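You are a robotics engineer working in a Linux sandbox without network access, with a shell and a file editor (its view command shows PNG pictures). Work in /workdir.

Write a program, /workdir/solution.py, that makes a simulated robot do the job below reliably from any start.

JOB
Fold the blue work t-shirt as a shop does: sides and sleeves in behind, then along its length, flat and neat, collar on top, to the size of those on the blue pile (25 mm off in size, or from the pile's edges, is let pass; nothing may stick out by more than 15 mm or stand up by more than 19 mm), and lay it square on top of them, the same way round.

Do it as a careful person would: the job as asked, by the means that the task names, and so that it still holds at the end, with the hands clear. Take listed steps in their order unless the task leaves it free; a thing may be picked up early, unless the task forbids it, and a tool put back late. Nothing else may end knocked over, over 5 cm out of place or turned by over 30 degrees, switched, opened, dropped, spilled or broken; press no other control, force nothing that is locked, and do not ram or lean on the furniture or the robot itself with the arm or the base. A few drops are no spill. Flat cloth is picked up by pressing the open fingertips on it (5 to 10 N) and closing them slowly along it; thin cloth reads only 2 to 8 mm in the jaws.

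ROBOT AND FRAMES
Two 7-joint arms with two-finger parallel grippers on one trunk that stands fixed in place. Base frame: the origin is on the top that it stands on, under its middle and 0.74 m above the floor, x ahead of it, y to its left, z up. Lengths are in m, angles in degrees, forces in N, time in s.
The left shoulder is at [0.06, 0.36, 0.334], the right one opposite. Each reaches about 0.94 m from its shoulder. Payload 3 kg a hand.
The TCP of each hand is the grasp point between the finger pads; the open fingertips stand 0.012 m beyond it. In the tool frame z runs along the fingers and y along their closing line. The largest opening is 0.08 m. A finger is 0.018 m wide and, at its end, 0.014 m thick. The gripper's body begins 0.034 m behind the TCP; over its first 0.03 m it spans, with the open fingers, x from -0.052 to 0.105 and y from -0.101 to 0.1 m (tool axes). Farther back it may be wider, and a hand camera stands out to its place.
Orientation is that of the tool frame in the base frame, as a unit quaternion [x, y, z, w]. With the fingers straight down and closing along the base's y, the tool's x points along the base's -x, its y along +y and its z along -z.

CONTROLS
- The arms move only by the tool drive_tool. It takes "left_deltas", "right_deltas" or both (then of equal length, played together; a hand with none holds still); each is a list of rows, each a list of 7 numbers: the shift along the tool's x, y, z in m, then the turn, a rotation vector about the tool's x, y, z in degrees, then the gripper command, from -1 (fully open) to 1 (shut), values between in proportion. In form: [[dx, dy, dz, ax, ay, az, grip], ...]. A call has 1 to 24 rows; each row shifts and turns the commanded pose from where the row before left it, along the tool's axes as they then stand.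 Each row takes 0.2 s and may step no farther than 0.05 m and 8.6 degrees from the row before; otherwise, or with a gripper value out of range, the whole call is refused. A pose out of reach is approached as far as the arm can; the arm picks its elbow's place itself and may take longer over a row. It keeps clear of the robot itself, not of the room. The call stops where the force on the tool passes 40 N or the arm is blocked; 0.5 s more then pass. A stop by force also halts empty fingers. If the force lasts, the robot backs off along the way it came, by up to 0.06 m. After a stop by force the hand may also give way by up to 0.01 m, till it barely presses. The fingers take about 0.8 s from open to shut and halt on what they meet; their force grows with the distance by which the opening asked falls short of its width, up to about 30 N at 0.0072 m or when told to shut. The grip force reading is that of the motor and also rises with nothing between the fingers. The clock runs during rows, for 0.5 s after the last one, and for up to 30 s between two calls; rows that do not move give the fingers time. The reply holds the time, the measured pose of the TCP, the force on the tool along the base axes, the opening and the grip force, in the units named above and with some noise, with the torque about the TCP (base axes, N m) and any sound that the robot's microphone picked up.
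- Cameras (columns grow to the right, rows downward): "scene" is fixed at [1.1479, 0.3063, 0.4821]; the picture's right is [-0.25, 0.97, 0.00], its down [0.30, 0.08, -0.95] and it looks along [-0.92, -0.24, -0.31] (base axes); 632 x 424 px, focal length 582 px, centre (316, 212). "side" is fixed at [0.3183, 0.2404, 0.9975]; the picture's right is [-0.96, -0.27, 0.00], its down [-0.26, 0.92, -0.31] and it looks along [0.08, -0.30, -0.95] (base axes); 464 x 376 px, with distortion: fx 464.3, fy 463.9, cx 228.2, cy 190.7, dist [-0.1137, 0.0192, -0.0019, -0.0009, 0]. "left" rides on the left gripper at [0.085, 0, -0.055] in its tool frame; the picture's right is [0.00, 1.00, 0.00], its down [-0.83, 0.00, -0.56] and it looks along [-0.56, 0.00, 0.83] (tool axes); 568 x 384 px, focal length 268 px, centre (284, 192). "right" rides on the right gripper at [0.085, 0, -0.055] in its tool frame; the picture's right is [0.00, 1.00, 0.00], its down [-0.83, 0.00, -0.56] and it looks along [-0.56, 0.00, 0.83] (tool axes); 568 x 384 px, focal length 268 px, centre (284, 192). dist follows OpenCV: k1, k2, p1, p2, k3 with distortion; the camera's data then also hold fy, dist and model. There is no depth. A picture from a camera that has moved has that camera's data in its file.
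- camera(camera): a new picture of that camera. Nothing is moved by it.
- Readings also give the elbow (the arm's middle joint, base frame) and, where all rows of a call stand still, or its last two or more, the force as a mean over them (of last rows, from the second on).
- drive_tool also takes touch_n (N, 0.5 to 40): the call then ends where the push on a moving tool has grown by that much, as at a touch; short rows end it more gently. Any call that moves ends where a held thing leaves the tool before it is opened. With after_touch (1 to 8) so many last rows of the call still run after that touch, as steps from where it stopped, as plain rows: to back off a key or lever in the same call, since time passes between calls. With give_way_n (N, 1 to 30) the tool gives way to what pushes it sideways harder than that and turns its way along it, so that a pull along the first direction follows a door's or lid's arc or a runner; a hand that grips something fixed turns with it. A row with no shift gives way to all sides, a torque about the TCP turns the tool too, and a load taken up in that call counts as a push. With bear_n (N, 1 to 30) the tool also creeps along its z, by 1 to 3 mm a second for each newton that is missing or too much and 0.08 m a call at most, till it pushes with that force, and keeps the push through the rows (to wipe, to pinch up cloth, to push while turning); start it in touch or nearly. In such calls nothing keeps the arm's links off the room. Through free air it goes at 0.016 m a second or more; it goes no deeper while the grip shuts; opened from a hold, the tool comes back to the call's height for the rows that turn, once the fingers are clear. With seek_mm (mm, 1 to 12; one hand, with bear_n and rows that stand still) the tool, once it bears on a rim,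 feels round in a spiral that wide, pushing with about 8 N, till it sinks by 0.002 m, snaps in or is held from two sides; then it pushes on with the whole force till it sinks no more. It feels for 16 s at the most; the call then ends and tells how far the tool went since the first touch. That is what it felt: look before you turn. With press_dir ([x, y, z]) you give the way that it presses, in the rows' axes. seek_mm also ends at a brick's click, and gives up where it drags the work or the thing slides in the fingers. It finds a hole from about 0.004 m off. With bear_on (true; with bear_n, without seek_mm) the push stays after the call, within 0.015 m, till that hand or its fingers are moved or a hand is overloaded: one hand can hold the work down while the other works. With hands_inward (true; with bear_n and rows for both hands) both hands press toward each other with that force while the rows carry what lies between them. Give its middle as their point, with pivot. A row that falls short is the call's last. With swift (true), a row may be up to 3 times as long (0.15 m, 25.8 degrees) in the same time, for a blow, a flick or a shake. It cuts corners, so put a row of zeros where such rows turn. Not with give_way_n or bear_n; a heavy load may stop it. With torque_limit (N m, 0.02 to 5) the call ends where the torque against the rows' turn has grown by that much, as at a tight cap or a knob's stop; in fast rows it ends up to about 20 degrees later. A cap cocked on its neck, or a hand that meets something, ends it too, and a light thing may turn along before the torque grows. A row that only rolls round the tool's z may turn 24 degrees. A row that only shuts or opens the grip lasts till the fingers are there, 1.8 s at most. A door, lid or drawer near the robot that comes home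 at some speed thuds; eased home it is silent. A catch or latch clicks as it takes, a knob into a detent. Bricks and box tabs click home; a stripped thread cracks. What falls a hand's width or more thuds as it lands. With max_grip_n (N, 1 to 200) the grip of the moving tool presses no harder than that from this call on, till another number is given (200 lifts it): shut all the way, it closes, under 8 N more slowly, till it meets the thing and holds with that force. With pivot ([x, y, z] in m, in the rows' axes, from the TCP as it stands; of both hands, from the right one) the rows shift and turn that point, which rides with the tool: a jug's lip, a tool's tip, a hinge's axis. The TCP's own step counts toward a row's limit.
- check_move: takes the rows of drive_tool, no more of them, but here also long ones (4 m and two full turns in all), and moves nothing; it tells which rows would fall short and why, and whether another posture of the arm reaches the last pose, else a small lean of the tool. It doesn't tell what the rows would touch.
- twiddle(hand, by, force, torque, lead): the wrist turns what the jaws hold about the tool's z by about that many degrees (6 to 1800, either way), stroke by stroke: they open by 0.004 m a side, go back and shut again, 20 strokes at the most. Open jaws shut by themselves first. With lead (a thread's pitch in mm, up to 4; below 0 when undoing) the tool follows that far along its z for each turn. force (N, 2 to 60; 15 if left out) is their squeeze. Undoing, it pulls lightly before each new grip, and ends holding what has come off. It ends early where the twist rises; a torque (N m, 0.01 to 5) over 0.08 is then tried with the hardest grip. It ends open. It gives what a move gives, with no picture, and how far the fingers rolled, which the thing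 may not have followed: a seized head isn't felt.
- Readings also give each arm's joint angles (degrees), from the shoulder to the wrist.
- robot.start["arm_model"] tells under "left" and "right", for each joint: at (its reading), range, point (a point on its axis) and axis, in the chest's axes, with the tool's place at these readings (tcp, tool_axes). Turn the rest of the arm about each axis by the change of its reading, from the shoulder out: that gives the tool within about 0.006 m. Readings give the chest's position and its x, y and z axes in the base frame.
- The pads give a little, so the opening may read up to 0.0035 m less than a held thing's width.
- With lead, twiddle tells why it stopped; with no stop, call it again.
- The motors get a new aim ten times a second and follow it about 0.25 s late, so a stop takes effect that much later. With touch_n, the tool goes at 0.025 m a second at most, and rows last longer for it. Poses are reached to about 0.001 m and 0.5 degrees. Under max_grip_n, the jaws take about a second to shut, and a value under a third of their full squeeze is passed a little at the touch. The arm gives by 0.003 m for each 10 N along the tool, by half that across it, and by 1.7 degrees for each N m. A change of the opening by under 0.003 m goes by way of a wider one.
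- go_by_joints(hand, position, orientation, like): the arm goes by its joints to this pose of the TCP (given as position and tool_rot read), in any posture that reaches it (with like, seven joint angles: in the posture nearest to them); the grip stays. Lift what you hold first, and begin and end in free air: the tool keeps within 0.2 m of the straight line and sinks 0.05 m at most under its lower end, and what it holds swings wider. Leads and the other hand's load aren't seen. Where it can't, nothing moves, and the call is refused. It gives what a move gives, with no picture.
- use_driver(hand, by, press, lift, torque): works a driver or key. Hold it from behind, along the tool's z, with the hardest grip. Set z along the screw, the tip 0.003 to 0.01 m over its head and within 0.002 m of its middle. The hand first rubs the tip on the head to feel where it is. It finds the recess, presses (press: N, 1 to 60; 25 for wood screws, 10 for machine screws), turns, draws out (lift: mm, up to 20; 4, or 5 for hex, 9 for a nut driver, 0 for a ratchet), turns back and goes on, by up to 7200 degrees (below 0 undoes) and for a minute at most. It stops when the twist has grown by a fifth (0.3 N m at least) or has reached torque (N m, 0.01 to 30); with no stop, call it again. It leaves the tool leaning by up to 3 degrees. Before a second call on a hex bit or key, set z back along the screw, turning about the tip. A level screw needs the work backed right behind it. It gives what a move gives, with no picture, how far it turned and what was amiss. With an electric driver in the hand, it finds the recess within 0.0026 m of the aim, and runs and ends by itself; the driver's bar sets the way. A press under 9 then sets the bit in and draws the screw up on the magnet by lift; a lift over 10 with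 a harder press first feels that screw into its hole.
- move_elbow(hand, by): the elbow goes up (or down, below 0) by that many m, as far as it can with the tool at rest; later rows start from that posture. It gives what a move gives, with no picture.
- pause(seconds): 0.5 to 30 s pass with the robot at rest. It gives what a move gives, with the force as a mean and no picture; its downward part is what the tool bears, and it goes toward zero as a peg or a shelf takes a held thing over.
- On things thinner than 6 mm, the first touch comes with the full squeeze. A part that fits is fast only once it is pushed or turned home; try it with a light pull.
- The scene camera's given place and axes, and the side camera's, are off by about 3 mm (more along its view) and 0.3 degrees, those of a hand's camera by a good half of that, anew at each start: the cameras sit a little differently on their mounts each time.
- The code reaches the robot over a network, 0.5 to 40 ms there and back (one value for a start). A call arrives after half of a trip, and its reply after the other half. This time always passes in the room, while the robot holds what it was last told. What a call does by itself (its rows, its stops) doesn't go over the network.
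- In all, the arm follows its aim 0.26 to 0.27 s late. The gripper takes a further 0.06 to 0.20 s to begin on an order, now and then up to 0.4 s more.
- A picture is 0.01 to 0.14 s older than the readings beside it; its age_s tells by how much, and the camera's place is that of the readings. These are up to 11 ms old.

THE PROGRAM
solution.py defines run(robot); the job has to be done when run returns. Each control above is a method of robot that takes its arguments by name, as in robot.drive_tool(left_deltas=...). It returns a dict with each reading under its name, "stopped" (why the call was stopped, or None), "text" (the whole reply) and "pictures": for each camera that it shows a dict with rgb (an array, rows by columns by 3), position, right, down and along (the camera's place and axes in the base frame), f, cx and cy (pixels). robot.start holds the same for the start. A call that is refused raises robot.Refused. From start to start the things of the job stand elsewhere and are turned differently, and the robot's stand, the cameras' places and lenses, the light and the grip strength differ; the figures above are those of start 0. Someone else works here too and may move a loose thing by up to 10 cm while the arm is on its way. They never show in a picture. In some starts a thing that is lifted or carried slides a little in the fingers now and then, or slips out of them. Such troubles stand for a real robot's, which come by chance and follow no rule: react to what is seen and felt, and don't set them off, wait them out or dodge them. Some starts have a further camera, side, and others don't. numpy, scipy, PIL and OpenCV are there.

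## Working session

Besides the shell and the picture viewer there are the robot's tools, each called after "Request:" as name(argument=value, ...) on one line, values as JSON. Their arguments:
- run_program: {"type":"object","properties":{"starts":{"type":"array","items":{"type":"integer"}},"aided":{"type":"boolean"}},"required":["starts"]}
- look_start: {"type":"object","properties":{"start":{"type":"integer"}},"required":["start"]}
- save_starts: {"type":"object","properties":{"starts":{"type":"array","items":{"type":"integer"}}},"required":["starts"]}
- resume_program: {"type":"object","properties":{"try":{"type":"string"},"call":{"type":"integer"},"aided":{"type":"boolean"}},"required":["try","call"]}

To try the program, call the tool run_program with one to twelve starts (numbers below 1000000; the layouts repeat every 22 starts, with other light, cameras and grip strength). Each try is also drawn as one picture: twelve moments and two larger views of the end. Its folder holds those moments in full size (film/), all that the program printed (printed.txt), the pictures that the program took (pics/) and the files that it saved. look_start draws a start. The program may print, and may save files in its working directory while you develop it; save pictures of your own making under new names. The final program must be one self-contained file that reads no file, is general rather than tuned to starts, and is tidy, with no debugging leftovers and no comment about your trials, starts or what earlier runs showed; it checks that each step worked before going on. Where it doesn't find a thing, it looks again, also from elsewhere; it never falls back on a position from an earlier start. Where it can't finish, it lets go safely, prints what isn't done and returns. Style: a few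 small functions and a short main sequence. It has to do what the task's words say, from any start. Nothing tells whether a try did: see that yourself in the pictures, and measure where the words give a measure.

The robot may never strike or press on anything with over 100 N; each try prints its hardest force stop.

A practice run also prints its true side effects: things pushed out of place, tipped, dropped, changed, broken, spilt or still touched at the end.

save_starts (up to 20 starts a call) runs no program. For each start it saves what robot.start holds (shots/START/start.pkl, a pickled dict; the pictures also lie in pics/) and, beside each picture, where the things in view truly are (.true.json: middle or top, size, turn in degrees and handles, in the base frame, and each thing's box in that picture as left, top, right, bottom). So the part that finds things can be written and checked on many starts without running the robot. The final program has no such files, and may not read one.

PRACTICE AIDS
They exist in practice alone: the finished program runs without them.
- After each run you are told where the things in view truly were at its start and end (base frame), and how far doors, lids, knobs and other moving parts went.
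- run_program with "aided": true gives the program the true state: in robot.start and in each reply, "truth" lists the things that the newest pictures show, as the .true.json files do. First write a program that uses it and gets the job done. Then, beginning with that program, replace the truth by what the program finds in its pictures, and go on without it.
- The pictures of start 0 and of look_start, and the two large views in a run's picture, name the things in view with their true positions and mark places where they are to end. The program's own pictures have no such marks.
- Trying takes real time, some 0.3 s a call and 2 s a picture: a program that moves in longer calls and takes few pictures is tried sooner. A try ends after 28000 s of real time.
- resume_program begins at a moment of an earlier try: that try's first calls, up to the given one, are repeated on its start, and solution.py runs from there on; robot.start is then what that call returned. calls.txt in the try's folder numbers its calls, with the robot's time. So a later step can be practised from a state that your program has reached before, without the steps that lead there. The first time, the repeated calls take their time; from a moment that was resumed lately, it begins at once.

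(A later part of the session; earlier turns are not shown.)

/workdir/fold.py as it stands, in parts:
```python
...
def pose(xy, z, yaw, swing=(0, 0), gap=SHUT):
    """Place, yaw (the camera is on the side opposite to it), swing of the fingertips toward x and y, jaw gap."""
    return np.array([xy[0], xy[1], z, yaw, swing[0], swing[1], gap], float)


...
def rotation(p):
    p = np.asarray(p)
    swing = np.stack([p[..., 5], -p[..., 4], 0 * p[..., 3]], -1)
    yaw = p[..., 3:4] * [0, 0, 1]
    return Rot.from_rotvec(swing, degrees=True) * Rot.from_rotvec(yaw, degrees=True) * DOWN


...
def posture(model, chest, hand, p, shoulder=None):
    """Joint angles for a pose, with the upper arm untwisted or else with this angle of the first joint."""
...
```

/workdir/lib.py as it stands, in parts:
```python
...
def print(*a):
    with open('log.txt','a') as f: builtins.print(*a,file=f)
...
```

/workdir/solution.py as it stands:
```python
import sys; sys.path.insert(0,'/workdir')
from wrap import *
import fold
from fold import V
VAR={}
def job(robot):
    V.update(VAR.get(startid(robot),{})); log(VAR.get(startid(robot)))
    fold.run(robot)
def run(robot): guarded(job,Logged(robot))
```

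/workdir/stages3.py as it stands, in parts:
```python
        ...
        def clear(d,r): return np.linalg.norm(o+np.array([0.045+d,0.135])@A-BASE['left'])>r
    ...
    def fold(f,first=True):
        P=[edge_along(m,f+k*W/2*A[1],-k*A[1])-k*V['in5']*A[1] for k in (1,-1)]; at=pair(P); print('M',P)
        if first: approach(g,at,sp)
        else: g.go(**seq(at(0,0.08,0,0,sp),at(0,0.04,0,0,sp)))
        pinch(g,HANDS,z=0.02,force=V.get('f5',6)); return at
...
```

```bash
cd /workdir; cat stages3.py | cut -c1-260
```

```text
from stages2 import Rig2,Abort,stereo,rect,release,P3,seq,tilt,LOOK,shirt,pinch
from lib import *
from see import *
def pose(p,z,yaw,*leans):
    R=ori(yaw)
    for a,d in leans: R=tilt(a,d)*R
    return P3(p,z),R
def s_slide(g,V):
    g.settle('left',[0.5,0.38,0.25],ori(-30)); g.settle('right',[0.42,0.05,0.45],LOOK)
    for k in range(3):
        m=shirt(g,'right'); o,a,e=find_collar(m); print('collar',o,a,e); A=axes(a)
        if g.dry and k: sh=np.round(d*A[0]/RES).astype(int); return np.roll(m,sh,(0,1)),o+sh*RES,a
        def clear(d,r): return np.linalg.norm(o+np.array([0.045+d,0.135])@A-BASE['left'])>r
        if clear(0,0.30): return m,o,a
        d=next(d for d in np.arange(0,0.3,0.005) if clear(d,0.325)); print('slide',d)
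        loc={'left':np.array([0.215,0.11]),'right':np.array([0.16,-0.19])}
        def at(h,z): return (P3(o+loc[h]@A,z),ori(a+45 if h=='left' else a+70),1)
        g.go(**{h:[at(h,0.14),at(h,0.032)] for h in HANDS}); g.log('over')
        if not g.dry:
            for h in HANDS: g.drive({h:[[0,0,0.005,0,0,0,1]]*5},touch_n=2)
        paths=g.plan({h:(g.pos(h)+P3(d*A[0],0),) for h in HANDS},step=0.018)
        paths={h:[(g.pos(h),g.rot(h),1)]+p for h,p in paths.items()}
        g.follow(paths,bear_n=3); g.log('slid')
        g.go(left=[(g.pos('left')+[0,0,0.08],),([0.55,0.34,0.16],None,G(V['w']))],right=[(g.pos('right')+[0,0,0.08],),([0.40,0.05,0.36],LOOK,G(V['w']))])
def s_shoulders(g,V,m,o,a):
    A=axes(a); S={'left':V['sl'],'right':-V['sr']}
    P={h:edge_along(m,o+np.array([0.033,s])@A,A[0])+V['inset']*A[0] for h,s in S.items()}; print(P)
    K={'left':1,'right':-1}; op=G(V['w'])
    g.settle('left',*pose(P['left']+[0.04,0],0.13,a-90),V['q1'])
    g.go(**{h:[(*pose(P[h]+[0.03,0],0.1,a-90*K[h]),op),(P3(P[h],0.035),)] for h in HANDS})
    pinch(g,HANDS)
    span=np.linalg.norm(P['left']-P['right']); c=(P['left']+P['right'])/2
    def both(c,z,a,ll=0,lr=0): return {h:pose(np.array(c)+K[h]*span/2*vec(a+90),z,a-90*K[h],(a,l)) for h,l in (('left',ll),('right',lr))}
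    g.go(**seq(both(c+[0.05,-0.03],0.1,a),both([0.42,0.04],0.4,20,0,10),both([0.32,0.05],0.69,V['al'],0,40)),hold=2); g.log('hang'); g.cam('scene')
    u=vec(V['al']); c=np.array([0.32,0.05])
    g.go(**seq(both(c-0.07*u,0.6,V['al'],-10,35),both(c-0.31*u,0.34,V['al'],-25,5))); g.log('laid'); g.cam('scene')
    g.still(['left'],[G(0.05)]); p=g.pos('right')
    g.go(right=[(p+[0.02,-0.03,-0.02],),pose([0.53,-0.36],0.22,180)],left=[(g.pos('left')+[-0.01,0.04,0.09],),([0.47,0.12,0.40],LOOK,G(V['w']))]); g.log('let go')
    return c+(span/2)*vec(V['al']-90)
def s_hem(g,V,c):
    m=shirt(g,'left'); u=vec(V['al']); n=vec(V['al']-90)
    if g.dry: m=rect([0.35,-0.12],V['al'],0.45,0.36)
    if V.get('sweep'):
        C=outline(m); C=C[C[:,1]>0]; tip=C[np.argmax(C@n+2*C@u)]; p=tip-0.004*n-0.022*u; print('tip',tip)
        g.go(left=[(P3(p,0.1),ori(10),1),(P3(p,0.03),)]); g.go(step=0.01,left=(P3(p,0.0165),))
        g.go(step=0.02,bear_n=2,left=(P3(p+V['sweep']*n,0.0165),)); g.log('swept')
        g.go(left=[(g.pos('left')+[0,0,0.05],),([0.5,0.12,0.3],LOOK,G(V['w']))]); m2=shirt(g,'left'); m=m if g.dry else m2
    for k in range(40):
        if edge_along(m,c+0.015*n,-u,0.15) is not None: break
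        c=c-0.005*n
    p=edge_along(m,c,-u,0.15)-V['inset']*u; print('hem',p)
    g.go(left=[(P3(p,0.1),ori(V['al']-90)),(P3(p,0.035),)]); pinch(g,['left'])
def line(x,z,half,pitch=0,y=0): return {'left':pose([x,y+half],z,0,(180,pitch)),'right':pose([x,y-half],z,180,(180,pitch))}
def s_sides(g,V):
    half=min(0.28,np.linalg.norm(g.pos('left')-g.pos('right'))/2); ym=(g.pos('left')[1]+g.pos('right')[1])/2; yc=V['yc']
    g.go(**seq(line(0.52,0.22,half,0,ym),line(0.50,0.54,0.30,5,yc))); g.log('line up')
    g.drive({'left':[[0,0.005,0,0,0,0,1]]*10,'right':[[0,0.005,0,0,0,0,1]]*10},touch_n=V.get('T',4)); g.log('taut')
    half=(g.pos('left')[1]-g.pos('right')[1])/2; print('half',half)
    h=V.get('h',0.26); xb=V.get('xb',0.225); xf=V.get('xf',0.48)
    g.go(**seq(line(0.37,h+0.15,half,25,yc),line(xb,h,half,46,yc)),step=0.04); g.log('near')
    g.go(**seq(line(xb+0.12,0.15,half,22,yc),line(xf,0.022,half,0,yc)),step=0.035); g.log('down')
    release(g,V,V.get('rel','open'),{'left':[0,1],'right':[0,-1]},0.05)
    g.go(right=[(g.pos('right')+[0,-0.015,0.05],),pose([0.55,-0.36],0.2,180)+(G(V['w5']),)],left=[(g.pos('left')+[0,0.015,0.05],),([0.44,yc+0.06,0.42],LOOK,G(V['w5']))])
    m=stereo(g,'left',0.008,(0.33,yc),(0,-0.12,0))
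    return rect([0.34,yc-0.02],90,0.7,0.28) if g.dry else m
def pair(P):
    def at(dy,z,pitch=0,side=0,spread=0):
        k=np.clip((P[0][1]+dy-0.08)/0.2,0,1); n=np.clip((-0.03-P[0][1]-dy)/0.15,0,1)
        return {'right':pose(P[0]+[0,dy],z,180,(180,n*pitch-spread*(1-n)*(1-k)),(90,18*k)),'left':pose(P[1]+[0,dy],z,180,(180,max(n*pitch,12*k)+spread*(1-k)),(90,-10*k))}
    return at
def approach(g,at,spread):
    W=at(0,0.15,0,0,spread); g.settle('left',W['left'][0]+[0.12,0.1,0],W['left'][1]); g.settle('right',*W['right']); g.log('settled'); g.go(**seq(at(0,0.09,0,0,spread),at(0,0.04,0,0,spread)))
def survey(g,y):
    g.go(right=[(g.pos('right')+[0,-0.01,0.06],),([0.27,min(y+0.08,0.1),0.16],),([0.32,min(y-0.0,0.0)+0.05,0.36],ori(180,20),G(0.05))],left=[(g.pos('left')+[0,0.015,0.06],),([0.6,y+0.22,0.15],),([0.68,max(y+0.33,0.4),0.2],None,G(0.05))]); g.log('survey')
    return stereo(g,'right',0.015,(0.33,y),(0,-0.11,0))
def s_roll(g,V,m):
    c,a,L,W=box(m,90); A=axes(a); print('strip',c,a,L,W); Lc=0.37; sp=10*(V['in5']>0.035)
    def fold(f,first=True):
        P=[edge_along(m,f+k*W/2*A[1],-k*A[1])-k*V['in5']*A[1] for k in (1,-1)]; at=pair(P); print('M',P)
        if first: approach(g,at,sp)
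        else: g.go(**seq(at(0,0.08,0,0,sp),at(0,0.04,0,0,sp)))
        pinch(g,HANDS,z=0.02,force=V.get('f5',6)); return at
    if V['mode']=='hinge':
        Lh=L-Lc-0.02; H=V['H']; at=fold(c+(Lc-L/2)*A[0])
        ly=np.linspace(0,Lh,300); ly=ly[np.argmin(abs(ly+np.sqrt(H*H+2*H*0.6*ly)-Lh))]+1e-4; off=ly+0.6*ly*np.arccosh(1+H/(0.6*ly)); top=-min(H,0.28); end=top+Lh+off; print('lying',ly,'end',end)
        g.go(step=0.04,**seq(at(top,H+0.012,20+sp,0,sp))); g.log('top'); g.cam('scene')
        g.go(step=0.035,**seq(at(end-H*0.9-0.01,H*0.9,20,0,sp),at(end,0.035,15+sp/2,0,sp))); g.log('down')
    else:
        at=fold(c+(L/2-0.17)*A[0])
        g.go(step=0.04,**seq(at(-0.15,0.175,5,0,sp))); g.go(step=0.035,**seq(at(0,0.035,5,0,sp))); release(g,V,'open',None,0); g.go(**{h:(g.pos(h)+[0,0,0.05],None,G(V['w5'])) for h in HANDS}); g.cam('scene')
        at=fold(c+(Lc-L/2)*A[0],False); d=2*(L-Lc-0.17)
        g.go(step=0.035,**seq(at(0,0.06,5,0,sp),at(d-0.03,0.06,15,0,sp),at(d,0.035,15,0,sp))); g.log('down')
    release(g,V,V.get('rel5','open'),{h:[0,1] for h in HANDS},V['w5'])
    y=g.pos('left')[1]-0.18; m=survey(g,y)
    return rect([0.34,y],90,0.37,0.28) if g.dry else m
def s_beta(g,V,m):
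    c,a,L,W=box(m,90); A=axes(a); print('strip',c,a,L,W)
    P=[edge_along(m,c-(L/2-0.03)*A[0]+k*(W/2-V['in5'])*A[1],A[0])+0.018*A[0] for k in (1,-1)]; print(P); y=P[0][1]; sp=10*(V['in5']>0.035)
    def at(Y,z,pl=0,pr=0,sl=0,sr=0): return {'left':pose([P[0][0],Y+P[0][1]-y],z,180,(180,pl),(90,sl)),'right':pose([P[1][0],Y+P[1][1]-y],z,180,(180,pr),(90,sr))}
    W=at(y,0.15,0,10,-10,5); g.settle('right',W['right'][0]+[0.15,-0.12,0],W['right'][1]); g.settle('left',W['left'][0]+[0.02,0.08,0],W['left'][1]); g.go(**seq(at(y,0.09,0,10,-10,5),at(y,0.04,0,10,-10,5))); pinch(g,HANDS,z=0.02)
    g.go(**seq(at(-0.1,0.22,0,15,-25,15),at(-0.1,0.45,0,15,-25,25),at(-0.15,0.67,0,10,-35,30))); g.log('top'); g.cam('scene')
    g.go(step=0.04,**seq(at(0.15,0.35,25,20,-10,20))); g.log('mid'); g.cam('scene')
    g.go(step=0.035,**seq(at(-0.14,0.04,0,12,-10,5))); g.log('down'); release(g,V,'open',None,0)
    g.go(left=[(g.pos('left')+[0,-0.015,0.06],),([0.27,-0.15,0.2],None,G(0.05))],right=[(g.pos('right')+[0,-0.015,0.06],),([0.68,-0.4,0.2],None,G(0.05))])
    g.settle('left',np.array([0.46,0.06,0.38]),LOOK); stereo(g,'left',0.015,(0.33,0),(0,-0.11,0))
def s_drag(g,V,m):
    C=outline(m); x0,x1=np.percentile(C[C[:,1]>C[:,1].max()-0.1,0],[2,98]); y=C[:,1].max()-0.02
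    if y>0.25: return
    P=[edge_along(m,np.array([x,y]),np.array([0,-1.]))-[0,V.get('in6',0.012)] for x in (x0+0.025,x1-0.025)]; print('M',P)
    at=pair(P); g.go(**seq(at(0,0.15),at(0,0.045))); pinch(g,HANDS,z=0.025,wait=4); d=min(0.28,0.36-y)
    g.go(step=0.035,**seq(at(0.03,0.08,10,10),at(d-0.03,0.08,20,15),at(d,0.04,20,15))); g.log('dragged')
    release(g,V,V.get('rel6','open'),{h:[0,1] for h in HANDS},0.05); survey(g,g.pos('left')[1]-0.18)
```

```bash
cd /workdir; grep -n "VAR\|dict(" runs/016_start0/solution.py | cut -c1-400 | head; for s in 0 1 2 3; do echo == $s; grep -a "top\|down\|strip\|^M\|dragged\|lying" runs/016_start$s/printed.txt | cut -c1-230; done
```

```text
4:D=dict(w=0.05,inset=0.012,w5=0.06,in5=0.02,mode='hinge',yc=0.06,sl=0.15,sr=0.135,al=100,q1=55)
5:VAR={0:dict(H=0.30,yc=0.08),1:dict(H=0.30,yc=0.08,in5=0.04,w5=0.08,f5=9,rel='comb',rel5='press',rel6='comb',sweep=0.06),
6:     2:dict(H=0.25,rel='press',rel5='comb',sweep=0.06),3:dict(H=0.25,in5=0.04,w5=0.08,f5=9,rel='comb',rel6='press'),
7:     4:dict(H=0.20,yc=0.03,rel='comb',rel5='press',sweep=0.08),6:dict(H=0.20,yc=0.03,in5=0.034,rel='press',rel5='comb'),
8:     7:dict(H=0.15,yc=-0.03,rel='comb',rel5='comb',sweep=0.06),8:dict(H=0.15,yc=-0.03,in5=0.03,rel5='press'),
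9:     9:dict(mode='track',yc=-0.03,rel='comb',sweep=0.06),10:dict(mode='track',yc=-0.03,in5=0.03,rel='press',rel5='comb'),
10:     11:dict(mode='beta',in5=0.025,rel='comb',sweep=0.06),16:dict(mode='beta',in5=0.04,rel='press')}
12:    g=Rig2(robot); g.dry=DRY; V={**D,**VAR[startid(robot)]}; print(V)
== 0
== 1
== 2
== 3
```

```bash
cd /workdir; ls runs/016_start0; for s in 0 1 2 3; do echo == $s; grep -a -h "top\|down\|strip\|^M\|dragged\|lying" runs/016_start$s/*.txt | cut -c1-230 | head -14; done
```

```text
calls.txt
film
film.png
log.txt
pics
printed.txt
solution.py
== 0
    ! 16 stopped in row 7 (left hand): the force on the tool passed its limit at 40 N (the readings are from after the stop); the commanded pose is now the measured one
[16 552s sim 35.8] stopped
    s.log('stopped'); raise Abort()
== 1
[33 876s sim 66.2] down
strip [0.35883656 0.08986285] 89.5 0.669786222684299 0.28280520919238106
M [array([0.2572442 , 0.12585766]), array([0.45854174, 0.12410097])]
lying 0.0001 end 0.0004388551048179239
[45 1081s sim 92.8] top
[47 1134s sim 96.1] down
M [array([0.22796488, 0.1065    ]), array([0.477 , 0.1145])]
[58 1262s sim 113.6] dragged
== 2
[32 892s sim 65.2] down
strip [0.36941406 0.0398988 ] 87.5 0.6892985473974587 0.28313434589133507
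M [array([0.24107599, 0.07087704]), array([0.49097227, 0.05996633])]
lying 0.0311309530746529 end 0.14315355516680023
[45 1080s sim 89.1] top
[47 1149s sim 92.8] down
M [array([0.22638981, 0.1605    ]), array([0.51632173, 0.2145    ])]
[57 1291s sim 107.2] dragged
== 3
[27 783s sim 57.1] down
strip [0.38797843 0.09939681] 91.0 0.7058422814519905 0.2579934825859684
M [array([0.30319649, 0.1149984 ]), array([0.47266416, 0.11795647])]
lying 0.04235314802033317 end 0.1863131665414297
[39 1029s sim 84.3] top
[41 1112s sim 88.3] down
```

```bash
cd /workdir; cat > opt1.py <<'E'
import sys,numpy as np,kin,fold
from fold import pose,rotation,posture
from scipy.optimize import minimize
np.set_printoptions(precision=3,suppress=True,linewidth=200)
def run(stages,q1,n=4):
    q={}; worst={}; E=0
    for h in fold.HANDS:
        p=stages[0][h]; q[h]=posture(kin.S['arm_model'][h],kin.CH,h,p,q1[h]); q[h],e=kin.ik(h,q[h],p[:3],rotation(p))
    for k,(a,b) in enumerate(zip(stages,stages[1:])):
        for t in np.linspace(0,1,n+1)[1:]:
            for h in fold.HANDS:
                p=a[h]+t*(b[h]-a[h]); q[h],e=kin.ik(h,q[h],p[:3],rotation(p)); E=max(E,e)
            for key,v in kin.clear(q).items():
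                if 'bench' not in key and v[0]<worst.get(key,(9,))[0]: worst[key]=(round(v[0],3),v[1],k)
    return worst,E,q
def show(name,st,q1):
    w,E,q=run(st,q1); print(name,q1,{k:v for k,v in w.items() if v[0]<0.05},'E%.3f'%E,[np.round(q[h]).astype(int).tolist() for h in q])
def drag(y,z,ns=(0,0),fs=(0,0),xn=0.255,xf=0.48): return {'right':pose([xn,y],z,180,ns),'left':pose([xf,y],z,-180,fs)}
def lift(y,z,ns=(0,0),fs=(0,0),xn=0.25,xf=0.485): return {'left':pose([xn,y],z,-180,ns),'right':pose([xf,y],z,180,fs)}
if __name__=='__main__':
  for ns in ((0,0),(0,8),(-8,8),(-12,0)):
    for fs in ((-12,0),(-20,0),(-20,-10)):
      for q1 in ({'left':None,'right':None},{'left':10,'right':None},{'left':10,'right':40}):
        show(f'drag {ns} {fs}',[drag(-0.05,0.15),drag(-0.05,0.025),drag(0.02,0.11),drag(0.29,0.11,ns,fs),drag(0.37,0.075,ns,fs),drag(0.41,0.13,ns,fs)],q1)
  for ns in ((0,-25),(0,-35),(-10,-35)):
    for fs in ((0,0),(-12,0),(-12,15)):
      for q1 in ({'left':None,'right':None},{'left':None,'right':10},{'left':40,'right':10}):
        show(f'lift {ns} {fs}',[lift(-0.06,0.15),lift(-0.06,0.02),lift(-0.34,0.325,ns,fs),lift(-0.31,0.27,ns,fs),lift(-0.035,0.035)],q1)
E
python opt1.py | sed 's/np.float64//g'| cut -c1-260
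```

```text
drag (0, 0) (-12, 0) {'left': None, 'right': None} {'arms': ((0.009), '0-5', 4), 'postr': ((0.006), '', 4)} E0.000 [[10, 6, -16, 144, 1, 42, -187], [74, 63, 3, 49, -3, 68, -103]]
drag (0, 0) (-12, 0) {'left': 10, 'right': None} {'arms': ((-0.024), '1-5', 4), 'postr': ((0.006), '', 4)} E0.000 [[-38, 7, 31, 144, -7, 43, -181], [74, 63, 3, 49, -3, 68, -103]]
drag (0, 0) (-12, 0) {'left': 10, 'right': 40} {'arms': ((-0.017), '1-5', 4), 'postr': ((0.032), '', 4)} E0.000 [[-38, 7, 31, 144, -7, 43, -181], [66, 65, 21, 48, -20, 70, -98]]
drag (0, 0) (-20, 0) {'left': None, 'right': None} {'arms': ((0.009), '0-5', 4), 'postr': ((0.006), '', 4)} E0.000 [[9, 10, -15, 138, 1, 53, -187], [74, 63, 3, 49, -3, 68, -103]]
drag (0, 0) (-20, 0) {'left': 10, 'right': None} {'arms': ((-0.023), '1-5', 4), 'postr': ((0.006), '', 4)} E0.000 [[-37, 11, 31, 138, -10, 53, -179], [74, 63, 3, 49, -3, 68, -103]]
drag (0, 0) (-20, 0) {'left': 10, 'right': 40} {'arms': ((-0.016), '1-5', 4), 'postr': ((0.032), '', 4)} E0.000 [[-37, 11, 31, 138, -10, 53, -179], [66, 65, 21, 48, -20, 70, -98]]
drag (0, 0) (-20, -10) {'left': None, 'right': None} {'arms': ((0.009), '0-5', 4), 'postr': ((0.006), '', 4)} E0.000 [[3, 10, -12, 137, 11, 55, -197], [74, 63, 3, 49, -3, 68, -103]]
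drag (0, 0) (-20, -10) {'left': 10, 'right': None} {'arms': ((-0.031), '1-5', 4), 'postr': ((0.006), '', 4)} E0.000 [[-47, 13, 37, 137, -1, 54, -188], [74, 63, 3, 49, -3, 68, -103]]
drag (0, 0) (-20, -10) {'left': 10, 'right': 40} {'arms': ((-0.024), '1-5', 4), 'postr': ((0.032), '', 4)} E0.000 [[-47, 13, 37, 137, -1, 54, -188], [66, 65, 21, 48, -20, 70, -98]]
drag (0, 8) (-12, 0) {'left': None, 'right': None} {'arms': ((0.015), '0-5', 4), 'postr': ((0.013), '', 4)} E0.000 [[10, 6, -16, 144, 1, 42, -187], [74, 55, 3, 65, 0, 52, -105]]
drag (0, 8) (-12, 0) {'left': 10, 'right': None} {'arms': ((-0.028), '1-5', 4), 'postr': ((0.013), '', 4)} E0.000 [[-38, 7, 31, 144, -7, 43, -181], [74, 55, 3, 65, 0, 52, -105]]
drag (0, 8) (-12, 0) {'left': 10, 'right': 40} {'arms': ((-0.015), '1-5', 4)} E0.000 [[-38, 7, 31, 144, -7, 43, -181], [62, 57, 21, 65, -20, 53, -96]]
drag (0, 8) (-20, 0) {'left': None, 'right': None} {'arms': ((0.015), '0-5', 4), 'postr': ((0.013), '', 4)} E0.000 [[9, 10, -15, 138, 1, 53, -187], [74, 55, 3, 65, 0, 52, -105]]
drag (0, 8) (-20, 0) {'left': 10, 'right': None} {'arms': ((-0.027), '1-5', 4), 'postr': ((0.013), '', 4)} E0.000 [[-37, 11, 31, 138, -10, 53, -179], [74, 55, 3, 65, 0, 52, -105]]
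drag (0, 8) (-20, 0) {'left': 10, 'right': 40} {'arms': ((-0.014), '1-5', 4)} E0.000 [[-37, 11, 31, 138, -10, 53, -179], [62, 57, 21, 65, -20, 53, -96]]
drag (0, 8) (-20, -10) {'left': None, 'right': None} {'arms': ((0.013), '1-5', 4), 'postr': ((0.013), '', 4)} E0.000 [[3, 10, -12, 137, 11, 55, -197], [74, 55, 3, 65, 0, 52, -105]]
drag (0, 8) (-20, -10) {'left': 10, 'right': None} {'arms': ((-0.033), '1-5', 4), 'postr': ((0.013), '', 4)} E0.000 [[-47, 13, 37, 137, -1, 54, -188], [74, 55, 3, 65, 0, 52, -105]]
drag (0, 8) (-20, -10) {'left': 10, 'right': 40} {'arms': ((-0.021), '1-5', 4)} E0.000 [[-47, 13, 37, 137, -1, 54, -188], [62, 57, 21, 65, -20, 53, -96]]
drag (-8, 8) (-12, 0) {'left': None, 'right': None} {'arms': ((0.008), '4-6', 4), 'postr': ((0.024), '', 4)} E0.000 [[10, 6, -16, 144, 1, 42, -187], [71, 57, 5, 61, 6, 56, -110]]
drag (-8, 8) (-12, 0) {'left': 10, 'right': None} {'arms': ((-0.006), '1-5', 4), 'postr': ((0.024), '', 4)} E0.000 [[-38, 7, 31, 144, -7, 43, -181], [71, 57, 5, 61, 6, 56, -110]]
drag (-8, 8) (-12, 0) {'left': 10, 'right': 40} {'arms': ((0.004), '1-5', 4)} E0.000 [[-38, 7, 31, 144, -7, 43, -181], [60, 60, 24, 61, -13, 57, -102]]
drag (-8, 8) (-20, 0) {'left': None, 'right': None} {'arms': ((0.03), '5-6', 1), 'postr': ((0.024), '', 4)} E0.000 [[9, 10, -15, 138, 1, 53, -187], [71, 57, 5, 61, 6, 56, -110]]
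drag (-8, 8) (-20, 0) {'left': 10, 'right': None} {'arms': ((-0.005), '1-5', 4), 'postr': ((0.024), '', 4)} E0.000 [[-37, 11, 31, 138, -10, 53, -179], [71, 57, 5, 61, 6, 56, -110]]
drag (-8, 8) (-20, 0) {'left': 10, 'right': 40} {'arms': ((0.005), '1-5', 4)} E0.000 [[-37, 11, 31, 138, -10, 53, -179], [60, 60, 24, 61, -13, 57, -102]]
drag (-8, 8) (-20, -10) {'left': None, 'right': None} {'arms': ((0.03), '5-6', 1), 'postr': ((0.024), '', 4)} E0.000 [[3, 10, -12, 137, 11, 55, -197], [71, 57, 5, 61, 6, 56, -110]]
drag (-8, 8) (-20, -10) {'left': 10, 'right': None} {'arms': ((-0.012), '1-5', 4), 'postr': ((0.024), '', 4)} E0.000 [[-47, 13, 37, 137, -1, 54, -188], [71, 57, 5, 61, 6, 56, -110]]
drag (-8, 8) (-20, -10) {'left': 10, 'right': 40} {'arms': ((-0.002), '1-5', 4)} E0.000 [[-47, 13, 37, 137, -1, 54, -188], [60, 60, 24, 61, -13, 57, -102]]
drag (-12, 0) (-12, 0) {'left': None, 'right': None} {'arms': ((-0.007), '4-6', 4), 'postr': ((0.021), '', 4)} E0.000 [[10, 6, -16, 144, 1, 42, -187], [71, 71, 6, 33, 6, 79, -108]]
drag (-12, 0) (-12, 0) {'left': 10, 'right': None} {'arms': ((-0.01), '4-6', 4), 'postr': ((0.021), '', 4)} E0.000 [[-38, 7, 31, 144, -7, 43, -181], [71, 71, 6, 33, 6, 79, -108]]
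drag (-12, 0) (-12, 0) {'left': 10, 'right': 40} {'arms': ((-0.01), '4-6', 4), 'postr': ((0.033), '', 4)} E0.000 [[-38, 7, 31, 144, -7, 43, -181], [65, 73, 24, 33, -11, 79, -104]]
drag (-12, 0) (-20, 0) {'left': None, 'right': None} {'arms': ((0.019), '4-6', 4), 'postr': ((0.021), '', 4)} E0.000 [[9, 10, -15, 138, 1, 53, -187], [71, 71, 6, 33, 6, 79, -108]]
drag (-12, 0) (-20, 0) {'left': 10, 'right': None} {'arms': ((0.013), '1-5', 4), 'postr': ((0.021), '', 4)} E0.000 [[-37, 11, 31, 138, -10, 53, -179], [71, 71, 6, 33, 6, 79, -108]]
drag (-12, 0) (-20, 0) {'left': 10, 'right': 40} {'arms': ((0.017), '4-6', 4), 'postr': ((0.033), '', 4)} E0.000 [[-37, 11, 31, 138, -10, 53, -179], [65, 73, 24, 33, -11, 79, -104]]
drag (-12, 0) (-20, -10) {'left': None, 'right': None} {'arms': ((0.021), '4-6', 4), 'postr': ((0.021), '', 4)} E0.000 [[3, 10, -12, 137, 11, 55, -197], [71, 71, 6, 33, 6, 79, -108]]
drag (-12, 0) (-20, -10) {'left': 10, 'right': None} {'arms': ((0.006), '1-5', 4), 'postr': ((0.021), '', 4)} E0.000 [[-47, 13, 37, 137, -1, 54, -188], [71, 71, 6, 33, 6, 79, -108]]
drag (-12, 0) (-20, -10) {'left': 10, 'right': 40} {'arms': ((0.012), '1-5', 4), 'postr': ((0.033), '', 4)} E0.000 [[-47, 13, 37, 137, -1, 54, -188], [65, 73, 24, 33, -11, 79, -104]]
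lift (0, -25) (0, 0) {'left': None, 'right': None} {'arms': ((0.034), '6-4', 1)} E0.000 [[64, 21, 0, 147, -1, 12, -115], [34, 30, 3, 129, -4, 22, -140]]
lift (0, -25) (0, 0) {'left': None, 'right': 10} {'arms': ((-0.0), '6-4', 1)} E0.000 [[64, 21, 0, 147, -1, 12, -115], [9, 33, 26, 127, -33, 26, -120]]
lift (0, -25) (0, 0) {'left': 40, 'right': 10} {'arms': ((-0.0), '6-4', 1)} E0.000 [[43, 22, 16, 146, -26, 14, -97], [9, 33, 26, 127, -33, 26, -120]]
lift (0, -25) (-12, 0) {'left': None, 'right': None} {'arms': ((0.038), '6-5', 0)} E0.000 [[64, 21, 0, 147, -1, 12, -115], [33, 30, 4, 129, -5, 22, -139]]
lift (0, -25) (-12, 0) {'left': None, 'right': 10} {'arms': ((0.021), '6-4', 1)} E0.000 [[64, 21, 0, 147, -1, 12, -115], [10, 33, 24, 127, -31, 26, -121]]
lift (0, -25) (-12, 0) {'left': 40, 'right': 10} {'arms': ((0.021), '6-4', 1)} E0.000 [[43, 22, 16, 146, -26, 14, -97], [10, 33, 24, 127, -31, 26, -121]]
lift (0, -25) (-12, 15) {'left': None, 'right': None} {'arms': ((0.038), '6-5', 0)} E0.000 [[64, 21, 0, 147, -1, 12, -115], [30, 30, 6, 128, -8, 22, -137]]
lift (0, -25) (-12, 15) {'left': None, 'right': 10} {'arms': ((0.039), '6-4', 1)} E0.000 [[64, 21, 0, 147, -1, 12, -115], [11, 33, 23, 127, -30, 25, -121]]
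lift (0, -25) (-12, 15) {'left': 40, 'right': 10} {'arms': ((0.039), '6-4', 1)} E0.000 [[43, 22, 16, 146, -26, 14, -97], [11, 33, 23, 127, -30, 25, -121]]
lift (0, -35) (0, 0) {'left': None, 'right': None} {'arms': ((0.038), '6-5', 0)} E0.000 [[64, 21, 1, 147, -1, 12, -115], [34, 30, 3, 129, -4, 22, -140]]
lift (0, -35) (0, 0) {'left': None, 'right': 10} {'arms': ((0.043), '6-4', 1)} E0.000 [[64, 21, 1, 147, -1, 12, -115], [9, 33, 26, 127, -33, 26, -120]]
lift (0, -35) (0, 0) {'left': 40, 'right': 10} {'arms': ((0.043), '6-4', 1)} E0.000 [[44, 22, 15, 146, -25, 14, -98], [9, 33, 26, 127, -33, 26, -120]]
lift (0, -35) (-12, 0) {'left': None, 'right': None} {'arms': ((0.038), '6-5', 0)} E0.000 [[64, 21, 1, 147, -1, 12, -115], [33, 30, 4, 129, -5, 22, -139]]
lift (0, -35) (-12, 0) {'left': None, 'right': 10} {'arms': ((0.045), '6-5', 0)} E0.000 [[64, 21, 1, 147, -1, 12, -115], [10, 33, 24, 127, -31, 26, -121]]
lift (0, -35) (-12, 0) {'left': 40, 'right': 10} {'arms': ((0.045), '6-5', 0)} E0.000 [[44, 22, 15, 146, -25, 14, -98], [10, 33, 24, 127, -31, 26, -121]]
lift (0, -35) (-12, 15) {'left': None, 'right': None} {'arms': ((0.038), '6-5', 0)} E0.000 [[64, 21, 1, 147, -1, 12, -115], [30, 30, 6, 128, -8, 22, -137]]
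lift (0, -35) (-12, 15) {'left': None, 'right': 10} {'arms': ((0.045), '6-5', 0)} E0.000 [[64, 21, 1, 147, -1, 12, -115], [11, 33, 23, 127, -30, 25, -121]]
lift (0, -35) (-12, 15) {'left': 40, 'right': 10} {'arms': ((0.045), '6-5', 0)} E0.000 [[44, 22, 15, 146, -25, 14, -98], [11, 33, 23, 127, -30, 25, -121]]
lift (-10, -35) (0, 0) {'left': None, 'right': None} {'arms': ((0.031), '6-5', 1)} E0.000 [[62, 21, 1, 147, -2, 12, -114], [34, 30, 3, 129, -4, 22, -140]]
lift (-10, -35) (0, 0) {'left': None, 'right': 10} {'arms': ((0.031), '6-5', 1)} E0.000 [[62, 21, 1, 147, -2, 12, -114], [9, 33, 26, 127, -33, 26, -120]]
lift (-10, -35) (0, 0) {'left': 40, 'right': 10} {'arms': ((0.031), '6-5', 1)} E0.000 [[45, 22, 15, 146, -24, 14, -98], [9, 33, 26, 127, -33, 26, -120]]
lift (-10, -35) (-12, 0) {'left': None, 'right': None} {'arms': ((0.038), '6-5', 0)} E0.000 [[62, 21, 1, 147, -2, 12, -114], [33, 30, 4, 129, -5, 22, -139]]
lift (-10, -35) (-12, 0) {'left': None, 'right': 10} {'arms': ((0.045), '6-5', 0)} E0.000 [[62, 21, 1, 147, -2, 12, -114], [10, 33, 24, 127, -31, 26, -121]]
lift (-10, -35) (-12, 0) {'left': 40, 'right': 10} {'arms': ((0.045), '6-5', 0)} E0.000 [[45, 22, 15, 146, -24, 14, -98], [10, 33, 24, 127, -31, 26, -121]]
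lift (-10, -35) (-12, 15) {'left': None, 'right': None} {'arms': ((0.038), '6-5', 0)} E0.000 [[62, 21, 1, 147, -2, 12, -114], [30, 30, 6, 128, -8, 22, -137]]
lift (-10, -35) (-12, 15) {'left': None, 'right': 10} {'arms': ((0.045), '6-5', 0)} E0.000 [[62, 21, 1, 147, -2, 12, -114], [11, 33, 23, 127, -30, 25, -121]]
lift (-10, -35) (-12, 15) {'left': 40, 'right': 10} {'arms': ((0.045), '6-5', 0)} E0.000 [[45, 22, 15, 146, -24, 14, -98], [11, 33, 23, 127, -30, 25, -121]]
```

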